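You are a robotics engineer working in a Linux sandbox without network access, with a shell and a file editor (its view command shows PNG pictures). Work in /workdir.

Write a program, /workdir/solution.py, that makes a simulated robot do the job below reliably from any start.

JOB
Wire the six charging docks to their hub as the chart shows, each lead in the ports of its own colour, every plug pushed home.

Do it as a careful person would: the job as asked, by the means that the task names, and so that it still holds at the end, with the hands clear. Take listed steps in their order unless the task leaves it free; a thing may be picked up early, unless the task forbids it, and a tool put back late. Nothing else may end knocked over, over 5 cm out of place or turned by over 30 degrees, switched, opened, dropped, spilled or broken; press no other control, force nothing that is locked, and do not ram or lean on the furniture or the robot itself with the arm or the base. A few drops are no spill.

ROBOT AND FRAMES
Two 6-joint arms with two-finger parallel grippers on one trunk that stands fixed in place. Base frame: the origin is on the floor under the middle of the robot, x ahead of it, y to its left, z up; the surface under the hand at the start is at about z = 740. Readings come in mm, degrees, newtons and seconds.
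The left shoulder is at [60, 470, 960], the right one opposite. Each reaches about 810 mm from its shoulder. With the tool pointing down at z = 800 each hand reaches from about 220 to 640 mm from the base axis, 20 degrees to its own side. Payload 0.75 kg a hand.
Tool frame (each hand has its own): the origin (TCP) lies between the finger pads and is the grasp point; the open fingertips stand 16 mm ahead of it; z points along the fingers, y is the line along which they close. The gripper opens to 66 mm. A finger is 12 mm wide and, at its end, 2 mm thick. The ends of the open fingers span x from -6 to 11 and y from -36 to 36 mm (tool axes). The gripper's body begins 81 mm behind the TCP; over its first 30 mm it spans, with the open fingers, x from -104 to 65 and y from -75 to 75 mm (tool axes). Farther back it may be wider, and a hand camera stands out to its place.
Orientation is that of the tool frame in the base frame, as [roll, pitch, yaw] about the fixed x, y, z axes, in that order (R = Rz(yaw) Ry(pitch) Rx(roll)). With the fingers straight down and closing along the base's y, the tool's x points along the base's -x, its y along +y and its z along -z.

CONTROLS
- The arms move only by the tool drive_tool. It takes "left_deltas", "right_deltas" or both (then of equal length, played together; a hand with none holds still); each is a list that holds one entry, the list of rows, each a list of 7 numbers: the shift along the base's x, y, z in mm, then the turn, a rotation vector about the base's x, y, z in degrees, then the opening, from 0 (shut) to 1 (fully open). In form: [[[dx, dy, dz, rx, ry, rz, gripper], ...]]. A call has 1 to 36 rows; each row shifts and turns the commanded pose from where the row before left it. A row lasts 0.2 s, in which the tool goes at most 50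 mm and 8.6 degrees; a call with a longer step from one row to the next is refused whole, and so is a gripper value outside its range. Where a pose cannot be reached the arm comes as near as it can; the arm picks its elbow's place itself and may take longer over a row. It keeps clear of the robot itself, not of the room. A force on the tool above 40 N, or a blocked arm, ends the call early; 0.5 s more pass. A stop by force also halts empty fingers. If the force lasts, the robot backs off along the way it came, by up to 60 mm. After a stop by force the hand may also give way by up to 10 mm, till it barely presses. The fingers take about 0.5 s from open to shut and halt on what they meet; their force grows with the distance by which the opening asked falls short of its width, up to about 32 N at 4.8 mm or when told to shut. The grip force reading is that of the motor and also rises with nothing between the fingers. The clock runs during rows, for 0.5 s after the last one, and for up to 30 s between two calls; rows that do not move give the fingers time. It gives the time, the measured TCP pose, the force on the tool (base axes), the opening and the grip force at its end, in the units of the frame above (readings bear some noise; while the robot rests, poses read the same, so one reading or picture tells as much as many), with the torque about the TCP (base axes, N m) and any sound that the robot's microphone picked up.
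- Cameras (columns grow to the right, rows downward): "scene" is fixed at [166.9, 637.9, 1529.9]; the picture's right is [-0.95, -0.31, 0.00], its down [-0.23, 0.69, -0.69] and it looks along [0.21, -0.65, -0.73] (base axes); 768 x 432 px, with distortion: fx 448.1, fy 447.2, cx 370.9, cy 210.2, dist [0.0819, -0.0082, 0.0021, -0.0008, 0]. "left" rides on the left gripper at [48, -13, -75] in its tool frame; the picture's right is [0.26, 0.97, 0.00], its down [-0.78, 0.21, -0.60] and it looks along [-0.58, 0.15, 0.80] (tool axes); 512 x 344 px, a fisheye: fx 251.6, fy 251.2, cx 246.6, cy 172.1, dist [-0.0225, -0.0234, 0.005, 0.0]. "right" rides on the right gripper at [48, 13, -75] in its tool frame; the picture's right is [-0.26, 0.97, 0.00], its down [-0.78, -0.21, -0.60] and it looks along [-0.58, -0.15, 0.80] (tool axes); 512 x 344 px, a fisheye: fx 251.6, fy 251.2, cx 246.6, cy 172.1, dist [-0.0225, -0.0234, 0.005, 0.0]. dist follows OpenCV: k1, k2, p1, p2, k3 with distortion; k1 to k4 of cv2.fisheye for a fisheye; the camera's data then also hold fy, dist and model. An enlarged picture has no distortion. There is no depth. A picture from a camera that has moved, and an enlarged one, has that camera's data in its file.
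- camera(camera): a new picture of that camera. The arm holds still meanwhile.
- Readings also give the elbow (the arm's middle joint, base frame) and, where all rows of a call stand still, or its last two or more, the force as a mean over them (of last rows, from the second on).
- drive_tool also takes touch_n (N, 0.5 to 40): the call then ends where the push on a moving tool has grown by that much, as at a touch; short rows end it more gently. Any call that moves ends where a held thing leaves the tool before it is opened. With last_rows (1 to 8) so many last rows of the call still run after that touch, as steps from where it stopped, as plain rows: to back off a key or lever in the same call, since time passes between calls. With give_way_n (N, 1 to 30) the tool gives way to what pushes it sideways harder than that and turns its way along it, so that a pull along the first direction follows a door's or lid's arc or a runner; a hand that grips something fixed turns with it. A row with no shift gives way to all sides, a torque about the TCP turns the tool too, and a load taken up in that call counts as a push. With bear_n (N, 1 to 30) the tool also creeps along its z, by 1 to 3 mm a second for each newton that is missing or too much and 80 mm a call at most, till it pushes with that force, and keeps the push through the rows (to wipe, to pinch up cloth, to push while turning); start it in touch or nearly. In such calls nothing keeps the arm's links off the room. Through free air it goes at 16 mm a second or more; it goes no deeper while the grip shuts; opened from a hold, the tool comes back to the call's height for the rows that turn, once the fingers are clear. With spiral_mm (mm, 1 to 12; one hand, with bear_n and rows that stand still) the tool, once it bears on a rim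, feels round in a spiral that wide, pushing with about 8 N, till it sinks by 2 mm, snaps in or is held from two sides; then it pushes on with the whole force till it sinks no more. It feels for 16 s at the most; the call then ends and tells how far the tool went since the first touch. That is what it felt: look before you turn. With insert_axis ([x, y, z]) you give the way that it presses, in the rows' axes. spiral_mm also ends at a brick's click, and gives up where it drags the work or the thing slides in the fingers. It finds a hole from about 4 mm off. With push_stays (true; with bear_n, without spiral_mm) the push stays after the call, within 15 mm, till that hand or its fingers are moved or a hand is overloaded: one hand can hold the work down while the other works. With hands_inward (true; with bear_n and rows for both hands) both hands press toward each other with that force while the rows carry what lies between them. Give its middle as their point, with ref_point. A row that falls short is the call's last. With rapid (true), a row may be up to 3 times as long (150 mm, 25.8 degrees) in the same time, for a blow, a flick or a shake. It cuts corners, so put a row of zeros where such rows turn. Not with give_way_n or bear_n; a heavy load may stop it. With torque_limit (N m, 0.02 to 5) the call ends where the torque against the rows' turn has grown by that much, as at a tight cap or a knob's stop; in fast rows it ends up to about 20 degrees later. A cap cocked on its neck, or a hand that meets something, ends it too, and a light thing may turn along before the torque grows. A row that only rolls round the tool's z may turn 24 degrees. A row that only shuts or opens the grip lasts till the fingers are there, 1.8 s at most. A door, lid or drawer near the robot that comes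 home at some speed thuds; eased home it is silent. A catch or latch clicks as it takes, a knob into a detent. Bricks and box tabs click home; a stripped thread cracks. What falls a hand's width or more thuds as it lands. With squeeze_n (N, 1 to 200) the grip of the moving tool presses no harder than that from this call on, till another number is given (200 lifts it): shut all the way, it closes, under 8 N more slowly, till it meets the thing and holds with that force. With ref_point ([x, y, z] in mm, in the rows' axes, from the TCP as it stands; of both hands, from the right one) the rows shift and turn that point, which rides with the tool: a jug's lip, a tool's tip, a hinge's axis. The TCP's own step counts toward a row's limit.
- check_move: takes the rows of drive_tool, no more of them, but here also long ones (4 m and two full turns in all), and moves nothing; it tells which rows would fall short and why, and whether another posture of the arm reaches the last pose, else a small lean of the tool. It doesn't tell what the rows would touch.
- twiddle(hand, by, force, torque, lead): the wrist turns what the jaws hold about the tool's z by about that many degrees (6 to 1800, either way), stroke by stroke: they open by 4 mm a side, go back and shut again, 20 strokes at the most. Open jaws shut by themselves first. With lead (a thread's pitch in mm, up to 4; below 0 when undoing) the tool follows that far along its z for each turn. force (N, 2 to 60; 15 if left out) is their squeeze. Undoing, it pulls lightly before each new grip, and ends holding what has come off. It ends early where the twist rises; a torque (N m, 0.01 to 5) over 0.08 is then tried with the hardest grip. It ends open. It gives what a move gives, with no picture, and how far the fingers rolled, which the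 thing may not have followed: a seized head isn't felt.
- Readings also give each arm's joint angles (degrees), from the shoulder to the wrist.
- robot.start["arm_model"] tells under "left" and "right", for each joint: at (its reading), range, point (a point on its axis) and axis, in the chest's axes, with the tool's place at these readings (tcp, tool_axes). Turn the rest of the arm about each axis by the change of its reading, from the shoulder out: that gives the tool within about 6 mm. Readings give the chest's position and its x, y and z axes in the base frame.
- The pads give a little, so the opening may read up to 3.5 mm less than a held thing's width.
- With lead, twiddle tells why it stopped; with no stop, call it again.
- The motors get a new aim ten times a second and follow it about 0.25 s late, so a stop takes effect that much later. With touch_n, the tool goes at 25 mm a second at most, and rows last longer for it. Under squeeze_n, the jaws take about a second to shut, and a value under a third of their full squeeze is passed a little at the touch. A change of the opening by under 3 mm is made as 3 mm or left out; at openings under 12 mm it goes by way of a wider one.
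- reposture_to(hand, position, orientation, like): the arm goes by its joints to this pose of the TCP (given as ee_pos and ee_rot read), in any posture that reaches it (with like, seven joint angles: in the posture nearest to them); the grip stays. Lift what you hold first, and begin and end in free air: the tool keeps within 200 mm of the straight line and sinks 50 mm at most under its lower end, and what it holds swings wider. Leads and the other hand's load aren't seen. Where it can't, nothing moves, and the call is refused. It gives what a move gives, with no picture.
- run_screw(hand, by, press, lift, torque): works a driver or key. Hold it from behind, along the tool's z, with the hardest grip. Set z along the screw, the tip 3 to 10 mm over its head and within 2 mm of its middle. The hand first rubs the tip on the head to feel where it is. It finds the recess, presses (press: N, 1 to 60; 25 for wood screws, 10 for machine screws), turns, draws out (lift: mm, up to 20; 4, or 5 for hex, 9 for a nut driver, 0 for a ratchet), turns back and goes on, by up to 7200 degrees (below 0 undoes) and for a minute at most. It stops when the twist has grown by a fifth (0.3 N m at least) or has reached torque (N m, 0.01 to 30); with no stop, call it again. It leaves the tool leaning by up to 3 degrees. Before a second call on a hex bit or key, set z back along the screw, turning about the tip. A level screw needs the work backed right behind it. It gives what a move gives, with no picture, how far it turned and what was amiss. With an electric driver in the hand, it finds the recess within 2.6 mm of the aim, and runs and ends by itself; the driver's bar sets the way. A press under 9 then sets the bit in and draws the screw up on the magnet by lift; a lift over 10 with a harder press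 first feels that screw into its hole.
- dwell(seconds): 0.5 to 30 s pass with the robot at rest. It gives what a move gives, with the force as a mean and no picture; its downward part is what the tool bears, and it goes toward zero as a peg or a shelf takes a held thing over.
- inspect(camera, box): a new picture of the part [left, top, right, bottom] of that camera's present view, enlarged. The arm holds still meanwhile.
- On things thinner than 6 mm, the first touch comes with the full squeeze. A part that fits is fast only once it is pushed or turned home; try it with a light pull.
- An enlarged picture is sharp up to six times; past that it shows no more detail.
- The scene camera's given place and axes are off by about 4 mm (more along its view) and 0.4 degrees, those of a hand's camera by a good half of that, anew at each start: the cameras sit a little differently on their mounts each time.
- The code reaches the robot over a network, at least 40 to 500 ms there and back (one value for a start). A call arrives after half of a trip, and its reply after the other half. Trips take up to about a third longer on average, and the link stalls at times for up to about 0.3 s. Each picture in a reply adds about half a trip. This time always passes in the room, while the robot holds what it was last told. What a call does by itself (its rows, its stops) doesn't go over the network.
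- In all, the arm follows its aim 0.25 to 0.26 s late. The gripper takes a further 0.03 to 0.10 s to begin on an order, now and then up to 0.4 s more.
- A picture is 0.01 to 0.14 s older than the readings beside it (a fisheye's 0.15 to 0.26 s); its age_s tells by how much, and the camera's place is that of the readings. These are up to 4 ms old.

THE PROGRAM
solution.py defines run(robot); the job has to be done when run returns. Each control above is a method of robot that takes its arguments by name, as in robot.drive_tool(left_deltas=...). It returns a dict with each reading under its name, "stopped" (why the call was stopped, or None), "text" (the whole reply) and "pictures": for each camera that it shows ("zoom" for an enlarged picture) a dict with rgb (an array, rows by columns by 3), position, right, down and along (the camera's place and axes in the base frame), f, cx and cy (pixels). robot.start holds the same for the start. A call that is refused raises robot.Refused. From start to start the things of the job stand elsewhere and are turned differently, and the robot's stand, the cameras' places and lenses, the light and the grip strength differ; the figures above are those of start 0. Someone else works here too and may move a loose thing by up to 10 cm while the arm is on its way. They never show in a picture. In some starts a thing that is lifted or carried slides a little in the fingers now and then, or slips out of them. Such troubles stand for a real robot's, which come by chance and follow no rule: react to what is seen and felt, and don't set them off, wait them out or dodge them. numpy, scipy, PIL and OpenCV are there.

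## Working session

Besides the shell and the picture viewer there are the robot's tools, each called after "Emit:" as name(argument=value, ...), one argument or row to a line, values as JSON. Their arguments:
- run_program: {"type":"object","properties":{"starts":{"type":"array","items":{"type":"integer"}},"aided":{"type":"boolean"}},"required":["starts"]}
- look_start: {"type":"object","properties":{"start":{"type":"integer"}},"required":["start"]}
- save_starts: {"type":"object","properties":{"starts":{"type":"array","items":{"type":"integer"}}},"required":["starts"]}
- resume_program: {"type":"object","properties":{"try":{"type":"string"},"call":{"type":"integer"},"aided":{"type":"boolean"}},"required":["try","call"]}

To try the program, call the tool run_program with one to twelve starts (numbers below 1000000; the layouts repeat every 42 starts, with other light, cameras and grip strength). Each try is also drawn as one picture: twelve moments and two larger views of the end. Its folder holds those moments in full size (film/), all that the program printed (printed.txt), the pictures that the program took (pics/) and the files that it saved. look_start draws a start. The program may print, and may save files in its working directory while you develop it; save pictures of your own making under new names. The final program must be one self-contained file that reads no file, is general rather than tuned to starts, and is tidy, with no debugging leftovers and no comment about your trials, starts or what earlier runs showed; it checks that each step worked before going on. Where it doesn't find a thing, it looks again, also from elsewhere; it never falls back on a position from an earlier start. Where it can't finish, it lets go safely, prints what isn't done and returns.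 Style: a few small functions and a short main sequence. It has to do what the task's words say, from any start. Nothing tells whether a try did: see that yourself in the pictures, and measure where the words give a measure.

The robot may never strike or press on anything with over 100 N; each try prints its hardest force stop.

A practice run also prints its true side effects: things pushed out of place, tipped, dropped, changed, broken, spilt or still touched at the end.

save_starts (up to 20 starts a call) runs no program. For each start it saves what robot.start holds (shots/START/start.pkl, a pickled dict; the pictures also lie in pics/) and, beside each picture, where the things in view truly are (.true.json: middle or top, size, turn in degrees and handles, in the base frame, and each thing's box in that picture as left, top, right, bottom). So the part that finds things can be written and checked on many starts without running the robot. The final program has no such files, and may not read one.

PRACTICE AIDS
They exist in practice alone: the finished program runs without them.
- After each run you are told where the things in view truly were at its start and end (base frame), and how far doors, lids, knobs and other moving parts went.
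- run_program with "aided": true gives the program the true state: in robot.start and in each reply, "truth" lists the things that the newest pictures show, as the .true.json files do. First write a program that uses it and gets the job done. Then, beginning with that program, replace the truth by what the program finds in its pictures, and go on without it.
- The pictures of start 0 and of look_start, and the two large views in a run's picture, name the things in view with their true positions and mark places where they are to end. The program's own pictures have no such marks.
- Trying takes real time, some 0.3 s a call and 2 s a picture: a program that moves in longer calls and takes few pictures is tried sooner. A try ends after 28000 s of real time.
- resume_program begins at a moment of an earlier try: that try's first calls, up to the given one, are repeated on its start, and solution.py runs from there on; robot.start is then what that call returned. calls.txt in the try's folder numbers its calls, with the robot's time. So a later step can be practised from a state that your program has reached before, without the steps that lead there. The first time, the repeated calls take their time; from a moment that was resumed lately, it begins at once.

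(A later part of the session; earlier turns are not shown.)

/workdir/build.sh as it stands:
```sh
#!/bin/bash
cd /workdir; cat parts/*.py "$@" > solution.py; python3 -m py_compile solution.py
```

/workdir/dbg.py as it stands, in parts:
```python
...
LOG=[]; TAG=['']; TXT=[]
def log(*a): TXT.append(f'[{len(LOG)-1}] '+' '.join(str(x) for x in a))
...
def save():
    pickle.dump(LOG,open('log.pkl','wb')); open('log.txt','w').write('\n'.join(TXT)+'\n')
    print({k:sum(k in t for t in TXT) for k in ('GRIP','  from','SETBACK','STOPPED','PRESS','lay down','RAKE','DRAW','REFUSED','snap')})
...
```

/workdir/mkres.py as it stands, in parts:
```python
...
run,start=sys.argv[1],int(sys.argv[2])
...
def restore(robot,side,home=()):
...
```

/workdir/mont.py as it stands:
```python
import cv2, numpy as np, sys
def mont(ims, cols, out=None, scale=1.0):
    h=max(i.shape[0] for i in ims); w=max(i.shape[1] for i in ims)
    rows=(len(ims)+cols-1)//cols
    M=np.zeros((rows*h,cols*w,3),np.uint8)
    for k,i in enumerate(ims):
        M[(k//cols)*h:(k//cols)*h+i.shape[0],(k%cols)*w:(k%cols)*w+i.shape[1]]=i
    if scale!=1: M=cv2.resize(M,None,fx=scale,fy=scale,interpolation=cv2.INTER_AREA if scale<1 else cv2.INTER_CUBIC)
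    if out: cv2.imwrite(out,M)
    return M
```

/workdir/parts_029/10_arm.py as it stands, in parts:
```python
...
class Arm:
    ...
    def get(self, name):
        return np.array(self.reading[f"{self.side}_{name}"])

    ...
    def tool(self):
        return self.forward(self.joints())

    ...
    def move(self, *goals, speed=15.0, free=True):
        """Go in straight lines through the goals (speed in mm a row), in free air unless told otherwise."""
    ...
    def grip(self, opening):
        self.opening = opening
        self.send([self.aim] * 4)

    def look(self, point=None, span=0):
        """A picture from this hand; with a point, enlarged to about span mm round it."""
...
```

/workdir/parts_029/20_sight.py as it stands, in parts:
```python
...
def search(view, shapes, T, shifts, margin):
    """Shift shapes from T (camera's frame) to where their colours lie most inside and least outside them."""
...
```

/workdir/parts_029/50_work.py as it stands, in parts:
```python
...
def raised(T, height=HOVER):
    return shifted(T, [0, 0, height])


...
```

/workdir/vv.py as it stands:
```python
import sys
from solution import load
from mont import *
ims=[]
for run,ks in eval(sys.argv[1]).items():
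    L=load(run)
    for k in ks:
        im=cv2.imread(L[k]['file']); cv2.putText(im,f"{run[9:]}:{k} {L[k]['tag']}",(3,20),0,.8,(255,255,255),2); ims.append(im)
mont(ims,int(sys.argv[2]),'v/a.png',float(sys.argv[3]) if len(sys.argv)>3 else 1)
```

```bash
cd /workdir
cat > lg.py <<'E'
import sys,re
run=sys.argv[1]; lo=int(sys.argv[2]) if len(sys.argv)>2 else 0; hi=int(sys.argv[3]) if len(sys.argv)>3 else 9999
pat=sys.argv[4] if len(sys.argv)>4 else 'GRIP|DRAW|SETBACK|RAKE|PRESS|STOPPED|lay down|home\?|RESULT.*False|PASS'
for l in open(f'runs/{run}/log.txt'):
    m=re.match(r'\[(-?\d+)\]',l)
    if m and lo<=int(m.group(1))<=hi and re.search(pat,l):
        l=re.sub(r"[(),']",'',l.rstrip()); l=re.sub(r'(\d\.\d)\d+',r'\1',l); l=re.sub(r' +',' ',l).replace('. ',' ').replace('.]',']').replace('the force on the tool passed its limit','limit').replace('the readings are from after the stop','')
        print(l[:int(sys.argv[5]) if len(sys.argv)>5 else 130])
E
python3 lg.py 029_start0 0 9999 'GRIP|DRAW|SETBACK|RAKE|PRESS|STOPPED|lay down|RESULT.*False|PASS' 110
```

```text
[35] GRIP red flat right [ 20 0 180 -1 0] None 98.7
[37] lay down [-105 -30 -24] [ 0 0 -45.5] True
[39] GRIP red flat right [25 6 0 -1 0] 0 133.4
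[46] GRIP green flat right [25 0 0 -1 0] 0 184.2
[53] DRAW blue flat left 119 17 17 [20 0 0 0 0] [425.2 85.2 746 ] [402.3 51.1 746 ] [350.2 125.9 746 ]
[57] GRIP blue flat left [20 0 0 -1 0] None 271.4
[59] lay down [-155 -0 -24] [ 0 0 -0.5] True
[61] GRIP blue flat right [35 0 0 -1 0] 0 309.3
[68] GRIP orange flat right [25 0 0 -1 0] 0 358.0
[75] GRIP purple flat right [25 0 0 -1 0] 0 409.7
[82] GRIP yellow flat right [25 0 0 -1 0] 0 464.3
[89] GRIP red round left [25 0 0 -1 0] 0 520.5
[97] GRIP green round right [25 0 0 3 0] 0 577.4
[98] SETBACK the fingers came down on something
[100] DRAW green round right 807 279 279 [20 0 0 0 0] [ 474.8 -384.7 746 ] [ 424.1 -425.0 748.8 ] [ 405.1 -380
[104] GRIP green round right [25 0 0 -1 3.5] 0 628.7
[105] SETBACK the fingers came down on something
[107] DRAW green round right 905 207 207 [20 0 0 0 0] [ 416.7 -380.0 746 ] [ 374.4 -394.5 748.8 ] [ 360.8 -351
[111] GRIP green round right [25 0 0 -1 3.5] 0 679.7
[112] SETBACK the fingers came down on something
[114] DRAW green round right 739 125 346 [20 0 0 0 0] [ 379.5 -245.8 746 ] [ 400.0 -334.7 748.8 ] [ 483.3 -199
[115] SETBACK the fingers missed it or caught something else
[117] GRIP green round right [25 6 0 3 0] 0 729.3
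[118] SETBACK the fingers came down on something
[120] DRAW green round right 616 96 99 [20 0 0 0 0] [ 391.7 -300.6 746 ] [ 424.7 -365.0 748.8 ] [ 493.7 -313.4
[124] GRIP green round right [25 17 0 -1 0] 0 783.6
[133] GRIP blue round left [25 0 0 -1 0] 0 847.0
[151] DRAW orange round right 127 28 28 [20 0 0 0 0] [ 472.6 -277.6 746 ] [ 449.2 -324.7 749.8 ] [ 343 -271.9 
[155] GRIP orange round right [25 0 0 3 3.5] -15 957.0
[157] SETBACK another cord came up with it
[159] GRIP orange round right [30 0 0 -5 0] -15 985.5
[162] STOPPED right stopped in row 6 right hand: the arm was blocked; the commanded pose is now the measured o
[162] lay down [-105 0 -24] [ 0 0 44.4] True
[162] STOPPED right stopped right hand: limit at 40 N ; the commanded pose is now the measured one [stopped ri
[162] SETBACK the right arm stopped short
[164] GRIP orange round right [25 0 0 -1 0] -15 1024.7
[167] STOPPED right stopped in row 6 right hand: the arm was blocked; the commanded pose is now the measured o
[167] lay down [-105 0 -24] [ 0 0 44.4] True
[167] STOPPED right stopped right hand: limit at 43 N ; the commanded pose is now the measured one [stopped ri
[167] SETBACK the right arm stopped short
[169] GRIP orange round right [25 0 0 -1 0] -15 1063.8
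[178] GRIP purple round right [25 0 0 -1 0] 0 1123.4
[186] GRIP yellow round left [25 0 0 -1 0] 0 1182.9
[191] PASS
[207] GRIP green flat right [ 20 0 180 -9 3.5] None 1273.9
[208] SETBACK it doesnt lie as it was seen
[222] RAKE green flat right 20 [ 480.2 -316.2 746.4]
[223] PRESS green flat 0.0
[247] SETBACK it was not found
[247] RESULT green flat False
[255] PASS
[279] SETBACK it was not found
[279] RESULT green flat False
[287] PRESS green round 11.9
[291] PASS
[313] SETBACK it was not found
[313] RESULT green flat False
[324] PASS/workdir/lg.py:3: SyntaxWarning: invalid escape sequence '\?'
  pat=sys.argv[4] if len(sys.argv)>4 else 'GRIP|DRAW|SETBACK|RAKE|PRESS|STOPPED|lay down|home\?|RESULT.*False|PASS'
```

```bash
cd /workdir && sed -i "s/else 'GRIP/else r'GRIP/" lg.py; python3 lg.py 029_start0 191 226 'lying green|port|home\?|PRESS|push|RAKE|GRIP' 120 | head -40; python3 vv.py "{'029_start0':[95,97,99,103,110,123,153,160,163,166]}" 5 0.72
```

```text
[191] port [1.2 0.1 0.1] [0.7 1 0 ]
[191] home? 0.6 [ 0.2 0.0 0.0 -0.9 -0.1 0.0] [0.6 0.9]
[192] port [ 0.1 -0.0 0.5] [0.8 1 0 ]
[192] home? 0.5 [ 0.3 0.1 0.0 0.0 -0.0 -0.4] [0.5 0.9]
[193] port [-0.2 -0.2 0.4] [0.8 1 0 ]
[193] home? 0.5 [ 0.3 -0.4 -0.0 -0.1 -0.0 1.1] [0.5 0.9]
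[194] port [-0.5 -0.5 0.0] [0.7 1 0.3]
[194] home? 0.1 [-3.1 -0.0 -0.0 -0.0 0.0 0.0] [0.0 0 ]
[197] lying green flat [0.4 0.3 0.3 0.4 0.2 0.3 0.2 0.3] [ 480.7 -315.8 745.2] [-1.3 -0.7 72.2]
[201] lying green flat [0.1 0.1 0.2 0.2 0.1 0.1 0.0 0.1] [ 543.4 -120.9 747.9] [ 83.7 -1.0 -145.6]
[207] lying green flat [0.4 0.2 0.5 0.3 0.2 0.1 0.2 0.3] [ 478.8 -314.7 748.7] [90.5 2.8 75.3]
[207] GRIP green flat right [ 20 0 180 -9 3.5] None 1273.9
[209] port [-0.5 -0.3 -0.1] [0.7 1 0.3]
[209] home? 0.1 [-3.1 -0 -0.0 0 0.0 -0.0] [0.0 0 ]
[211] lying green flat [0.4 0.2 0.4 0.4 0.2 0.3 0.2 0.1] [ 480.3 -316.2 746.3] [-3.1 1.6 72.1]
[213] lying green flat [0.1 0.2 0.2 0.2 0.1 0.0 0.1 0.1] [ 541.5 -121.8 748.5] [ 85.3 0.4 -145.9]
[216] lying green flat [0.1 0.2 0.2 0.2 0.0 0.1 0.0 0.1] [ 543.1 -121.2 748.3] [ 85.3 1.2 -145.5]
[219] lying green flat [ 0.3 0.1 0.4 0.2 0.0 -0.0 0.1 0.0] [ 477.3 -332.4 748.1 ] [ 90.0 -0.7 -86.7]
[222] lying green flat [0.4 0.3 0.3 0.4 0.2 0.2 0.2 0.1] [ 480.2 -316.2 746.4] [-1.8 1.0 71.4]
[222] RAKE green flat right 20 [ 480.2 -316.2 746.4]
[223] port [-0.7 -0.2 -0.1] [0.7 1 0.3]
[223] home? 0.1 [-3.0 0 -0.0 -0 0.0 0.0] [0.0 0 ]
[223] PRESS green flat 0.0
[223] push 0 0 [-0.5 1.0 1.7] [-7.6 -6.3 3 ]
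[223] push 8 0 [11.8 -9.3 4.8] [-7.4 -4.3 2.3]
[223] push 14 0 [ 17.4 -14.0 6.4] [-9.7 -5.8 2.4]
[223] push 19 0 [ 17.5 -14.0 6.3] [-16.6 -3.2 2.2]
[223] push 23 0 [ 17.6 -14.0 6.2] [-17.3 -0.1 5.7]
[223] push 25 1.5 [ 17.6 -14.0 6.3] [-20.7 -1.5 0.8]
[223] push 27 -1.5 [ 17.7 -13.9 6.2] [-24.4 -3.9 5.4]
[223] push 29 1 [ 17.8 -13.9 6.1] [-26.3 -2 4.9]
[223] push 31 -1 [ 17.8 -13.9 6.0] [-26 1.9 7.2]
[224] port [-0.7 -0.4 0.0] [0.7 1 0.5]
[224] home? 0.2 [-2.1 -1.2 0.0 -0.0 -0.0 -1.9] [0.2 0.2]
```

View /workdir/v/a.png

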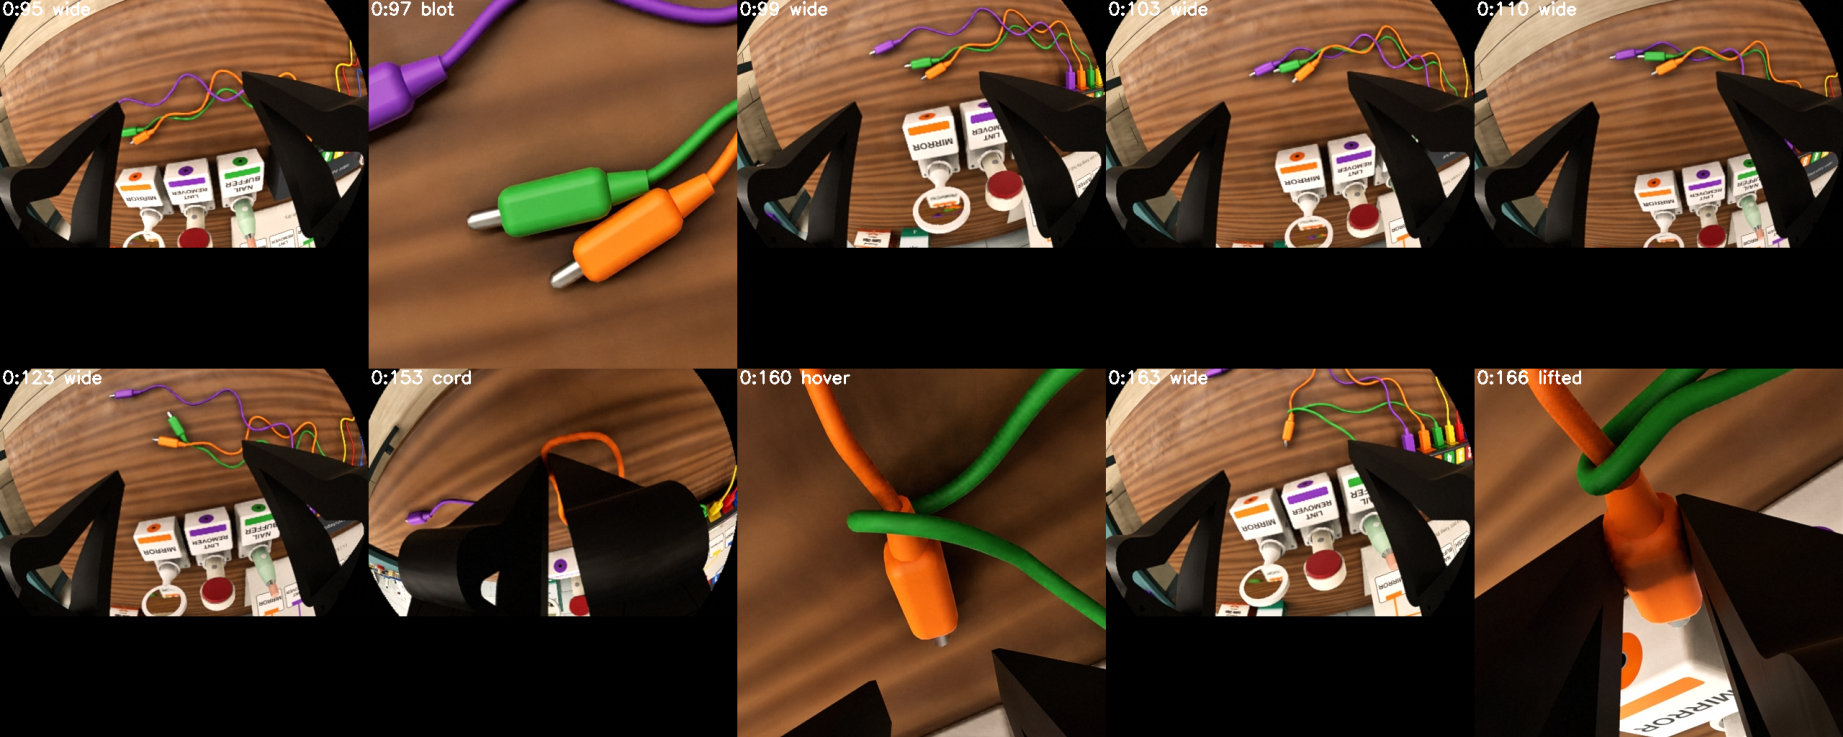

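```bash
cd /workdir && python3 lg.py 029_start24 0 175 'GRIP|DRAW|SETBACK|RAKE|PRESS|STOPPED|lay down|RESULT.*False|PASS|shut' 100 | grep -v "shut.*w 1[15].[89]" | head -70
```

```text
[33] GRIP orange flat right [25 0 0 -1 0] 0 93.8
[42] GRIP green flat right [20 -6 0 -1 0] 0 179.1
[43] shut 196.0 [1.8 2.1 4.7] F [1.4 0.7 2.1] w 16.2
[49] GRIP blue flat right [20 6 0 -1 0] 0 236.2
[50] shut 252.5 [-0.0 0.3 3.3] F [-1 -1.8 0.1] w 16.2
[56] GRIP red flat right [25 -6 0 -1 0] 0 287.2
[57] shut 303.5 [ 0.5 -0.2 3.6] F [ 0.1 -0.8 5.9] w 16.0
[63] GRIP yellow flat right [ 25 -12 0 -1 0] 0 342.0
[64] shut 358.3 [0.4 0.4 3.4] F [-3.1 -5.9 1.5] w 16.2
[70] RAKE purple flat right 20 [ 238.1 -250.9 743.5]
[72] GRIP purple flat right [25 0 0 -1 0] 0 416.6
[86] GRIP orange round right [25 0 0 -1 0] -15 489.1
[97] GRIP green round right [20 0 15 -1 3.5] None 554.9
[99] SETBACK another cord came up with it
[105] DRAW green round right 371 200 337 [20 0 0 0 0] [ 352.7 -359.9 746 ] [ 349.9 -384.6 748.2] [ 2
[106] shut 615.2 [ 1.3 -0.7 4.3] F [-0.8 -0.8 0.6] w 1.3
[109] GRIP green round right [25 0 0 -1 0] 0 632.3
[116] GRIP blue round left [25 0 0 -1 0] 0 686.8
[124] DRAW red round left 314 198 198 [20 0 0 0 0] [411.5 166.4 746 ] [357.8 207.2 747.1] [339.5 173
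[125] shut 759.8 [ 1.1 -0.6 3.4] F [-2.6 1.7 2.9] w 1.9
[126] STOPPED left stopped left hand: limit at 49 N ; the commanded pose is now the measured one [st
[126] SETBACK the left arm stopped short
[126] STOPPED left stopped left hand: limit at 51 N ; the commanded pose is now the measured one [st
[126] SETBACK the left arm stopped short
[126] STOPPED left stopped left hand: limit at 46 N ; the commanded pose is now the measured one [he
[126] SETBACK the left arm stopped short
[128] GRIP red round left [25 0 0 -1 0] 0 778.9
[129] shut 795.3 [ 1.0 -1.8 3.8] F [-1.7 0.5 5.7] w 12.0
[135] GRIP yellow round left [25 0 0 -1 0] 0 831.1
[142] GRIP purple round right [ 25 -17 0 -1 0] -15 886.1
[143] shut 900.8 [1.9 1.3 3.7] F [2.7 0.7 2.4] w 12.0
[147] PASS
[159] DRAW blue flat left 184 34 75 [20 0 0 0 0] [382.8 75.3 746 ] [358.9 90.1 746 ] [272.4 204.0 74
[160] shut 983.3 [ 0.9 -0.8 3.3] F [-0.2 1.7 2.6] w 0.3
[160] STOPPED left stopped in row 13 left hand: limit at 40 N ; the commanded pose is now the measur
[160] SETBACK the left arm stopped short
[166] DRAW blue flat left 468 318 318 [20 7 0 0 0] [409.0 63.7 746 ] [358.4 60.1 746 ] [288.1 144.5 
[167] shut 1043.3 [ 1.3 -2.1 3.8] F [-1.5 3.2 1.3] w 0.0
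[167] SETBACK the fingers missed it or caught something else
[175] DRAW blue flat left 526 45 50 [10 0 0 0 0] [368.0 94.4 746 ] [359.5 120.1 746 ] [279.5 266.8 7
```

```bash
cd /workdir && python3 vv.py "{'029_start24':[96,104,122,125,126,127,156,158,160,164]}" 5 0.72
```

```text
(no output)
```

View /workdir/v/a.png

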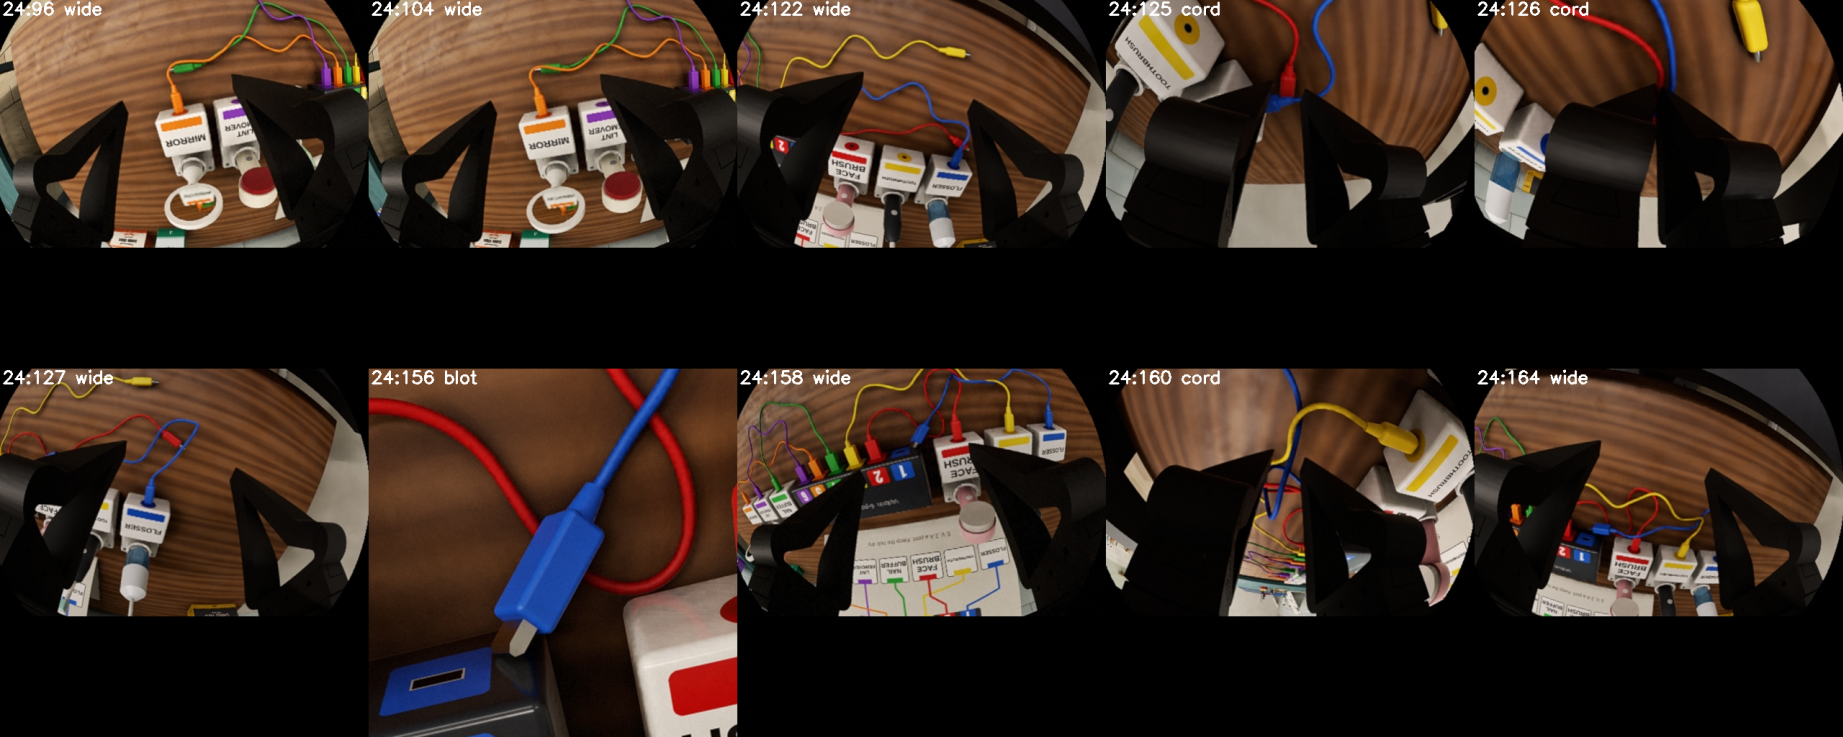

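```bash
cd /workdir && awk '$2>752 && $2<776' runs/029_start24/calls.txt; cat mkres.py; python3 lg.py 029_start24 124 126 'down|shut|drawn|swing' 150
```

```text
513 752.5 s drive_tool
514 754.7 s drive_tool
515 756.4 s drive_tool
516 758.1 s drive_tool
517 759.8 s drive_tool
518 763.8 s drive_tool
519 764.0 s camera
520 765.9 s drive_tool
521 767.6 s drive_tool
522 770.2 s drive_tool
523 772.1 s reposture_to
524 773.4 s reposture_to
525 774.7 s reposture_to
526 775.7 s reposture_to
"""mkres.py RUN START : writes res_state.py (bench state of that try, for experiments with resume_program)"""
import sys,re,pickle,base64
from solution import *
run,start=sys.argv[1],int(sys.argv[2])
L=load(run); s=pickle.load(open(f'shots/{start}/start.pkl','rb'))
s={k:v for k,v in s.items() if k not in('pictures','truth')}|{'pictures':{c:{k:v for k,v in s['pictures'][c].items() if k!='rgb'} for c in('left','right')}}
x=np.array(re.findall(r'adjust \[([^\]]*)\]',open(f'runs/{run}/log.txt').read())[-1].split(),float)
d=dict(start=s,x=x,hub=L[0]['hub'],ports=L[0]['ports'])
open('res_state.py','w').write(f'''
import base64
STATE=pickle.loads(base64.b64decode({base64.b64encode(pickle.dumps(d))!r}))
class Proxy:
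    def __init__(s,r,start): s.r=r; s.start=start
    def __getattr__(s,k): return getattr(s.r,k)
def restore(robot,side,home=()):
    st=STATE['start']
    for p in st['pictures'].values(): p['rgb']=np.zeros((344,512,3),np.uint8)
    b=Bench(Proxy(robot,st)); b.hub=STATE['hub']; b.ports=STATE['ports']
    r=robot.dwell(seconds=0.5)
    for a,(e,m) in zip(b.arms,STATE['x'][3:].reshape(-1,2,6)):
        a.reading=r; a.error=e; a.mount=nudged(a.read_mount,m); a.aim=a.read_tool(); a.opening=float(np.clip(a.get('grip_width'),0,66))
        if a.side==side: b.at_work=a
    for k in home: b.home[k]=0; b.latched.add(k); b.pushed.append(k)
    return b
''')
[124] swing left 40 [ 49.4 37.0 86.1 -21.6 63.7 115.0]
[125] down 758.1 [ 1.1 -0.5 3.4] F [-3.2 1.6 5.2] w 18.6
[125] shut 759.8 [ 1.1 -0.6 3.4] F [-2.6 1.7 2.9] w 1.9
[125] drawn 763.8 [ 3.2 0.3 15.2 ] F [ 2.7 -0.5 -0.3] w 1.9
[126] swing left 0 [36.5 20.0 89.7 8.2 81.4 34.4]
[126] swing left 0 [36.5 20.0 89.7 8.2 81.4 34.4]
[126] swing left 0 [36.5 20.0 89.7 8.2 81.4 34.4]
[126] swing left 0 [36.5 20.0 89.7 8.2 81.4 34.4]
```

```bash
cd /workdir && python3 mkres.py 029_start24 24 && cat > e6.py <<'E'

def run(robot):
    b=restore(robot,'left'); arm=b.arms[0]; other=b.arms[1]
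    try:
        p=arm.tool()[:3,3]; print(p,arm.get('grip_width'),arm.get('ft_force'))
        def peek(t):
            TAG[0]=t; arm.look()
            pic=robot.start['pictures']['scene'] if 'scene' in robot.start.get('pictures',{}) else None
            c=np.array([166.9,637.9,1529.9]); R=np.array([[-0.95,-0.31,0],[-0.23,0.69,-0.69],[0.21,-0.65,-0.73]])
            v=R@(arm.tool()[:3,3]-c); u=v[:2]/v[2]*448+[371,210]
            robot.inspect(camera='scene',box=[int(u[0]-35),int(u[1]-35),int(u[0]+35),int(u[1]+35)]); LOG.append(dict(tag='scene'))
            print(t,arm.get('ft_force'),arm.get('grip_width'))
        peek('a')
        arm.move(raised(arm.tool(),40),speed=8,free=False); peek('b')
        arm.grip(66); peek('c')
        arm.move(raised(arm.tool(),30),speed=8,free=False); peek('d')
    except Setback as s: print(s)
    finally: save()
E
./build.sh dbg.py res_state.py e6.py
```

```text
(no output)
```

Emit:
resume_program(
  try="029_start24",
  call=522,
)

```text
start 24: the program ran to its end; ended at 781 s after 12 calls; force stops 0; side effects: none; picture: runs/030_start24/film.png
truly, at the start (base frame, mm): blue lead middle [342.0, 148.0, 742.0]; flat blue plug middle [335.0, -21.0, 746.0], turned 178.0 degrees; round blue plug middle [349.0, 317.0, 746.0], turned -2.0 degrees; yellow lead middle [260.0, 114.0, 742.0]; flat yellow plug middle [251.0, -56.0, 746.0], turned 177.0 degrees; round yellow plug middle [268.0, 283.0, 746.0], turned -3.0 degrees; red lead middle [402.0, 24.0, 742.0]; flat red plug middle [309.0, -120.0, 746.0], turned 161.0 degrees; round red plug middle [421.0, 201.0, 746.0], turned -19.0 degrees; green lead middle [361.0, -352.0, 743.0]; flat green plug middle [374.0, -176.0, 746.0], turned 9.0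 degrees; round green plug middle [427.0, -511.0, 746.0], turned -171.0 degrees; purple lead middle [233.0, -423.0, 742.0]; flat purple plug middle [234.0, -254.0, 746.0], turned 0.0 degrees; round purple plug middle [232.0, -593.0, 746.0], turned 180.0 degrees; orange lead middle [385.0, -466.0, 742.0]
truly, at the end (base frame, mm): blue lead middle [361.0, 81.0, 757.0]; flat blue plug middle [437.0, -60.0, 770.0], turned -91.0 degrees; round blue plug middle [437.0, 194.0, 771.0], turned -88.0 degrees; yellow lead middle [326.0, -22.0, 749.0]; flat yellow plug middle [437.0, -132.0, 770.0], turned -90.0 degrees; round yellow plug middle [278.0, 143.0, 746.0], turned 9.0 degrees; red lead middle [384.0, 38.0, 747.0]; flat red plug middle [437.0, -96.0, 770.0], turned -90.0 degrees; round red plug middle [353.0, 206.0, 746.0], turned -25.0 degrees; green lead middle [337.0, -262.0, 754.0]; flat green plug middle [437.0, -168.0, 770.0], turned -90.0 degrees; round green plug middle [438.0, -325.0, 770.0], turned -90.0 degrees; purple lead middle [294.0, -282.0, 749.0]; flat purple plug middle [437.0, -240.0, 770.0], turned -90.0 degrees; round purple plug middle [246.0, -419.0, 746.0], turned -175.0 degrees; orange lead middle [388.0, -356.0, 761.0]
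[346.37 170.46 818.66] 29.0 [ 8.4 -0.7 -4.6]
a [ 8.4 -0.7 -4.6] 29.0
b [ 1.4 -2.  -0.9] 29.9
c [ 0.7 -0.1 -1. ] 65.9
d [ 0.5 -1.  -2.2] 65.9
{'GRIP': 0, '  from': 0, 'SETBACK': 0, 'STOPPED': 0, 'PRESS': 0, 'lay down': 0, 'RAKE': 0, 'DRAW': 0, 'REFUSED': 0, 'snap': 0}
```

```bash
cd /workdir && ls runs/030_start24/pics | tail -12; python3 - <<'E'
from mont import *
import glob
fs=sorted(glob.glob('runs/030_start24/pics/*.png'),key=lambda f:int(f.split('/')[-1].split('_')[0]))[-8:]
mont([cv2.imread(f) for f in fs[0::2]+fs[1::2]],4,'v/a.png',0.9)
E
```

```text
582_left.json
582_left.png
583_zoom.json
583_zoom.png
585_left.json
585_left.png
586_zoom.json
586_zoom.png
589_left.json
589_left.png
590_zoom.json
590_zoom.png
```

View /workdir/v/a.png

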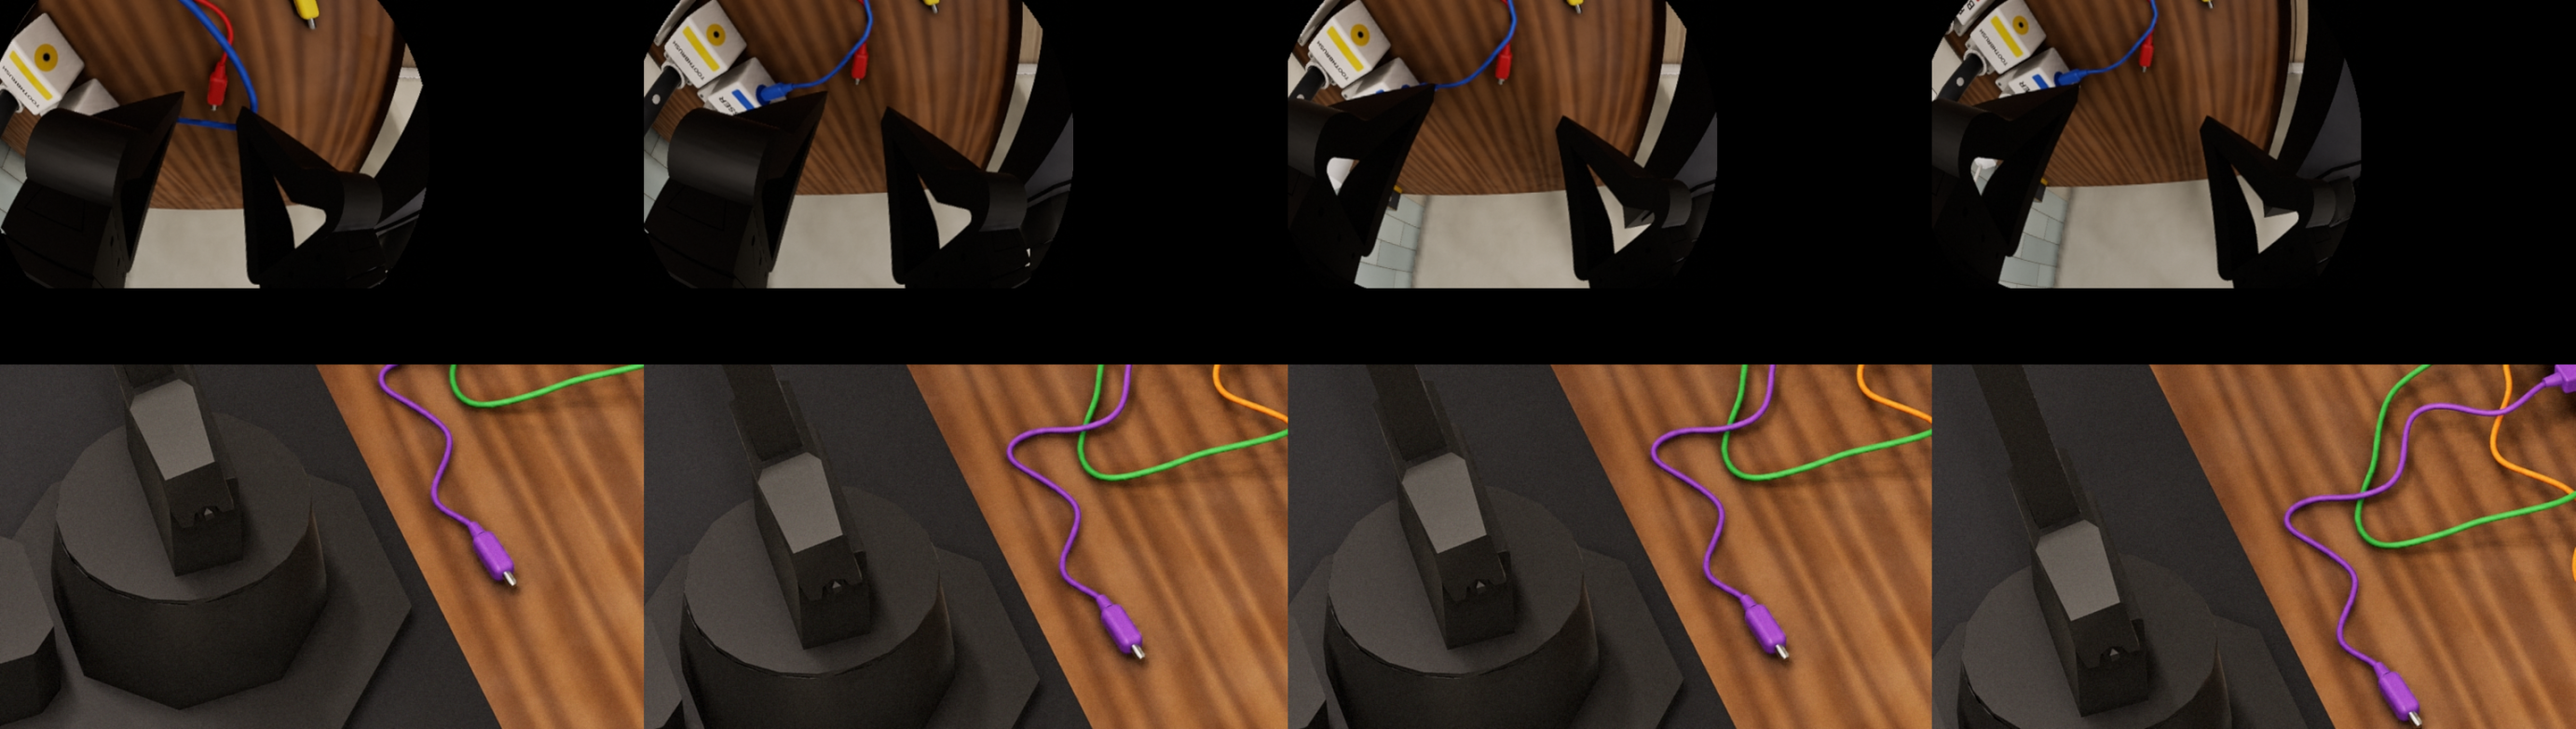

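```bash
cd /workdir
python3 lg.py 029_start0 224 330 'home\?' 100 | sort -t' ' -k3 | head -5; python3 lg.py 029_start38 0 999 'PRESS|home\?|RESULT.*yellow round' 100 | grep -n -B3 -A3 "PRESS\|yellow" | head -40; python3 vv.py "{'029_start0':[194,209,224,201]}" 4 0.8
```

```text
[256] home? 0.1 [-2.2 -1.3 0.0 -0.0 -0.0 -1.8] [0.2 0.2]
[224] home? 0.2 [-2.1 -1.2 0.0 -0.0 -0.0 -1.9] [0.2 0.2]
[292] home? 0.2 [-2.3 -1.1 -0 -0 0.0 -1.8] [0.2 0.1]
[318] home? 0.4 [ 0.6 0.6 0.0 0.3 0.1 -1.7] [0.5 0.9]
[281] home? 0.5 [ 0.2 -0.5 -0 -0.0 -0.0 1.5] [0.5 0.9]
9-[109] home? 0.6 [ 0.5 -0.0 0.0 -1.8 -0.0 0.5] [0.5 0.9]
10-[116] home? 0.6 [ 0.3 0.1 0.0 0.7 -0.0 0.3] [0.4 0.9]
11-[123] home? 0.7 [-1.3 -0.2 -0.0 -3.3 0.6 0.8] [0.9 0.8]
12:[123] PRESS yellow round 12.2
13-[124] home? 0.6 [-0.3 0.3 0.0 -3.1 0.1 -1.0] [0.7 0.8]
14-[132] home? 0.6 [ 0.4 0.1 0.0 0.9 0.2 -0.3] [0.6 0.9]
15-[133] home? 0.5 [ 0.3 -0.1 -0.0 0.0 -0.0 0.4] [0.5 0.9]
```

View /workdir/v/a.png

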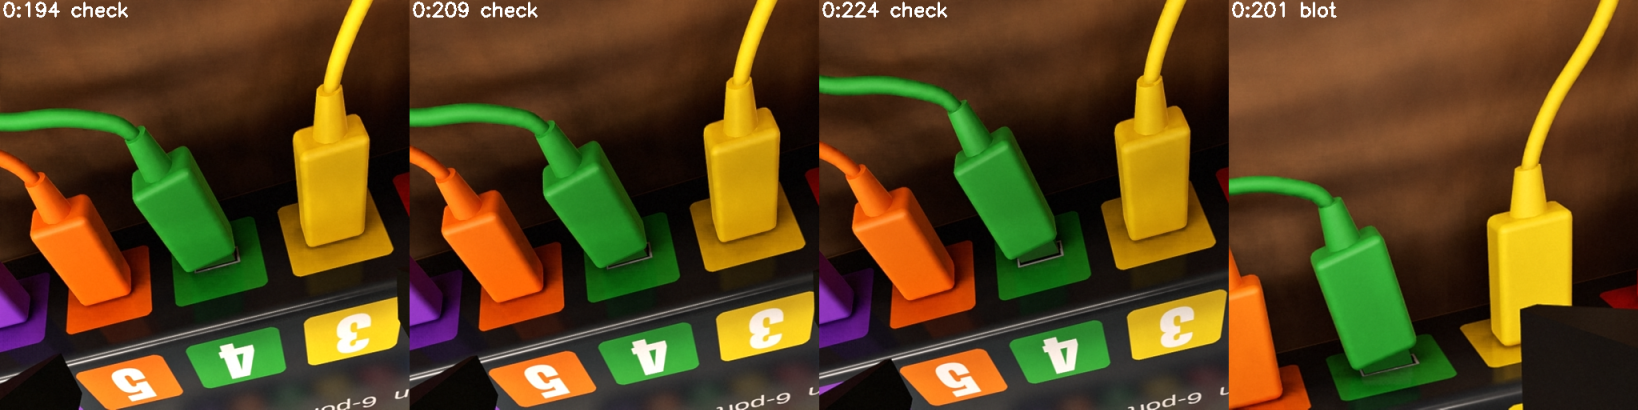

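```bash
cd /workdir && python3 lg.py 029_start38 117 124 'GRIP|held|port|from|push|home' 130; python3 lg.py 029_start38 124 999 'home\?|RESULT' 100 | grep -B1 "yellow round"; python3 - <<'E'
import glob,re
import numpy as np
rows=[]
for f in glob.glob('runs/02[0149]_start*/log.txt'):
    L=open(f).read().split('\n')
    for a,b in zip(L,L[1:]):
        if 'home?' in b:
            rows.append([float(re.findall(r'-?\d+\.?\d*',a)[-1]),float(b.split('home?')[1].split()[0])])
r=np.array(rows); print(len(r))
print('low score:',r[r[:,1]<0.3].round(2).tolist())
print('score pct',np.percentile(r[r[:,1]>=0.3,1],[0,1,5,50]),'hole',np.percentile(r[r[:,1]>=0.3,0],[50,95,99,100]))
E
```

```text
[118] GRIP yellow round left [25 0 0 -1 0] 0 747.4
[121] held [0.9] [ 1.2 -0.1 0.3 -0.5 0.8 0.4] 12.2
[122] port [ 1.5 -0.2 -0.5] [1 1 0.4]
[122] from [-14.8 0.4 -0.2 -0.0 0.1 -0.0]
[122] push 0 0 [-8.3 -0.5 -0.8] [-7.5 4.2 2.7]
[122] push 8 0 [-6.5 0.9 -0.6 ] [-10.2 0.4 0.9]
[122] push 14 0 [-4.4 0.8 -0.7] [-18.2 1.6 1.4]
[122] push 19 0 [-2.7 0.8 -0.7] [-24.9 1.8 0.6]
[122] push 23 0 [-1.4 0.7 -1.0] [-32.5 2.6 5 ]
[122] push 23 1.5 [-1.0 0.7 -0.5] [-28 -2.3 -4.3] [heard: snap]
[122] push 21 0 [-0.6 0.5 -0.0] [-31.9 1.8 6.3]
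[123] port [ 1.3 0.7 -0.6] [0.5 1 0.1]
[123] home? 0.7 [-1.3 -0.2 -0.0 -3.3 0.6 0.8] [0.9 0.8]
[123] push 0 0 [-2.2 0.3 0.1] [-8.6 3.4 6.5]
[123] push 8 0 [-2.1 0.2 0.0] [-16.6 4 5.5]
[123] push 14 0 [-1.9 0.0 -0.1] [-20.9 0 4.7]
[123] push 19 0 [-1.5 0.0 -0.2] [-27.3 1 5.8]
[123] push 23 0 [-1.3 -0.0 -0.3] [-32.9 1.3 5.9]
[123] push 23 1.5 [-1.4 0.0 -0.2] [-25 -2.4 -6.7]
[123] push 25 -1.5 [ 0.0 -0.1 -0.4] [-35.7 3.2 7.7]
[123] push 25 1 [ 0.0 0.1 -0.3] [-27 -4 -7]
[123] push 27 -1 [ 0.4 0.0 -0.1] [-35.4 0.2 5.5]
[124] port [ 1.4 0.5 -0.6] [0.6 1 0 ]
[124] home? 0.6 [-0.3 0.3 0.0 -3.1 0.1 -1.0] [0.7 0.8]
[124] home? 0.6 [-0.3 0.3 0.0 -3.1 0.1 -1.0] [0.7 0.8]
[124] RESULT yellow round True
--
[143] home? 0.6 [-0.3 0.3 0.0 -2.9 0.2 -1.0] [0.7 0.8]
[143] RESULT yellow round True
1391
low score: [[0.97, 0.2], [0.97, 0.08], [0.0, 0.26], [1.0, 0.08], [1.0, 0.06], [1.0, 0.06], [1.0, 0.05], [1.0, 0.06], [1.0, 0.06], [1.0, 0.06], [1.0, 0.06], [1.0, 0.05], [1.0, 0.06], [1.0, 0.05], [1.0, 0.06], [1.0, 0.06], [0.0, 0.25], [1.0, 0.06], [1.0, 0.05], [1.0, 0.06], [1.0, 0.05], [1.0, 0.06], [1.0, 0.06], [1.0, 0.05], [1.0, 0.06], [1.0, 0.06], [1.0, 0.06], [1.0, 0.05], [1.0, 0.05], [0.7, 0.07], [0.65, 0.06], [0.33, 0.14], [0.33, 0.14], [0.33, 0.16], [0.54, 0.2], [0.54, 0.19], [0.56, 0.2], [0.0, 0.28], [0.97, 0.08], [1.0, 0.08], [1.0, 0.08], [1.0, 0.12], [1.0, 0.15], [0.97, 0.08], [0.97, 0.08], [0.97, 0.08], [0.97, 0.08], [0.97, 0.08], [0.97, 0.08], [0.97, 0.08], [1.0, 0.08], [0.97, 0.09], [0.97, 0.08], [0.97, 0.08], [0.97, 0.08], [0.97, 0.08], [0.97, 0.08], [0.97, 0.08], [0.97, 0.08], [0.97, 0.07], [0.95, 0.08], [0.97, 0.08], [0.97, 0.08], [0.97, 0.08], [0.97, 0.08], [0.97, 0.08], [0.97, 0.08], [0.97, 0.08], [0.97, 0.08], [0.95, 0.08], [0.97, 0.08], [0.97, 0.08], [0.97, 0.08], [0.97, 0.08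], [0.97, 0.08], [0.97, 0.08], [0.95, 0.08], [1.0, 0.08], [0.97, 0.08], [0.97, 0.08], [1.0, 0.15], [1.0, 0.14], [1.0, 0.08], [0.61, 0.11], [0.61, 0.07], [1.0, 0.08]]
score pct [0.31 0.46 0.49 0.59] hole [0.   0.   0.   0.61]
```

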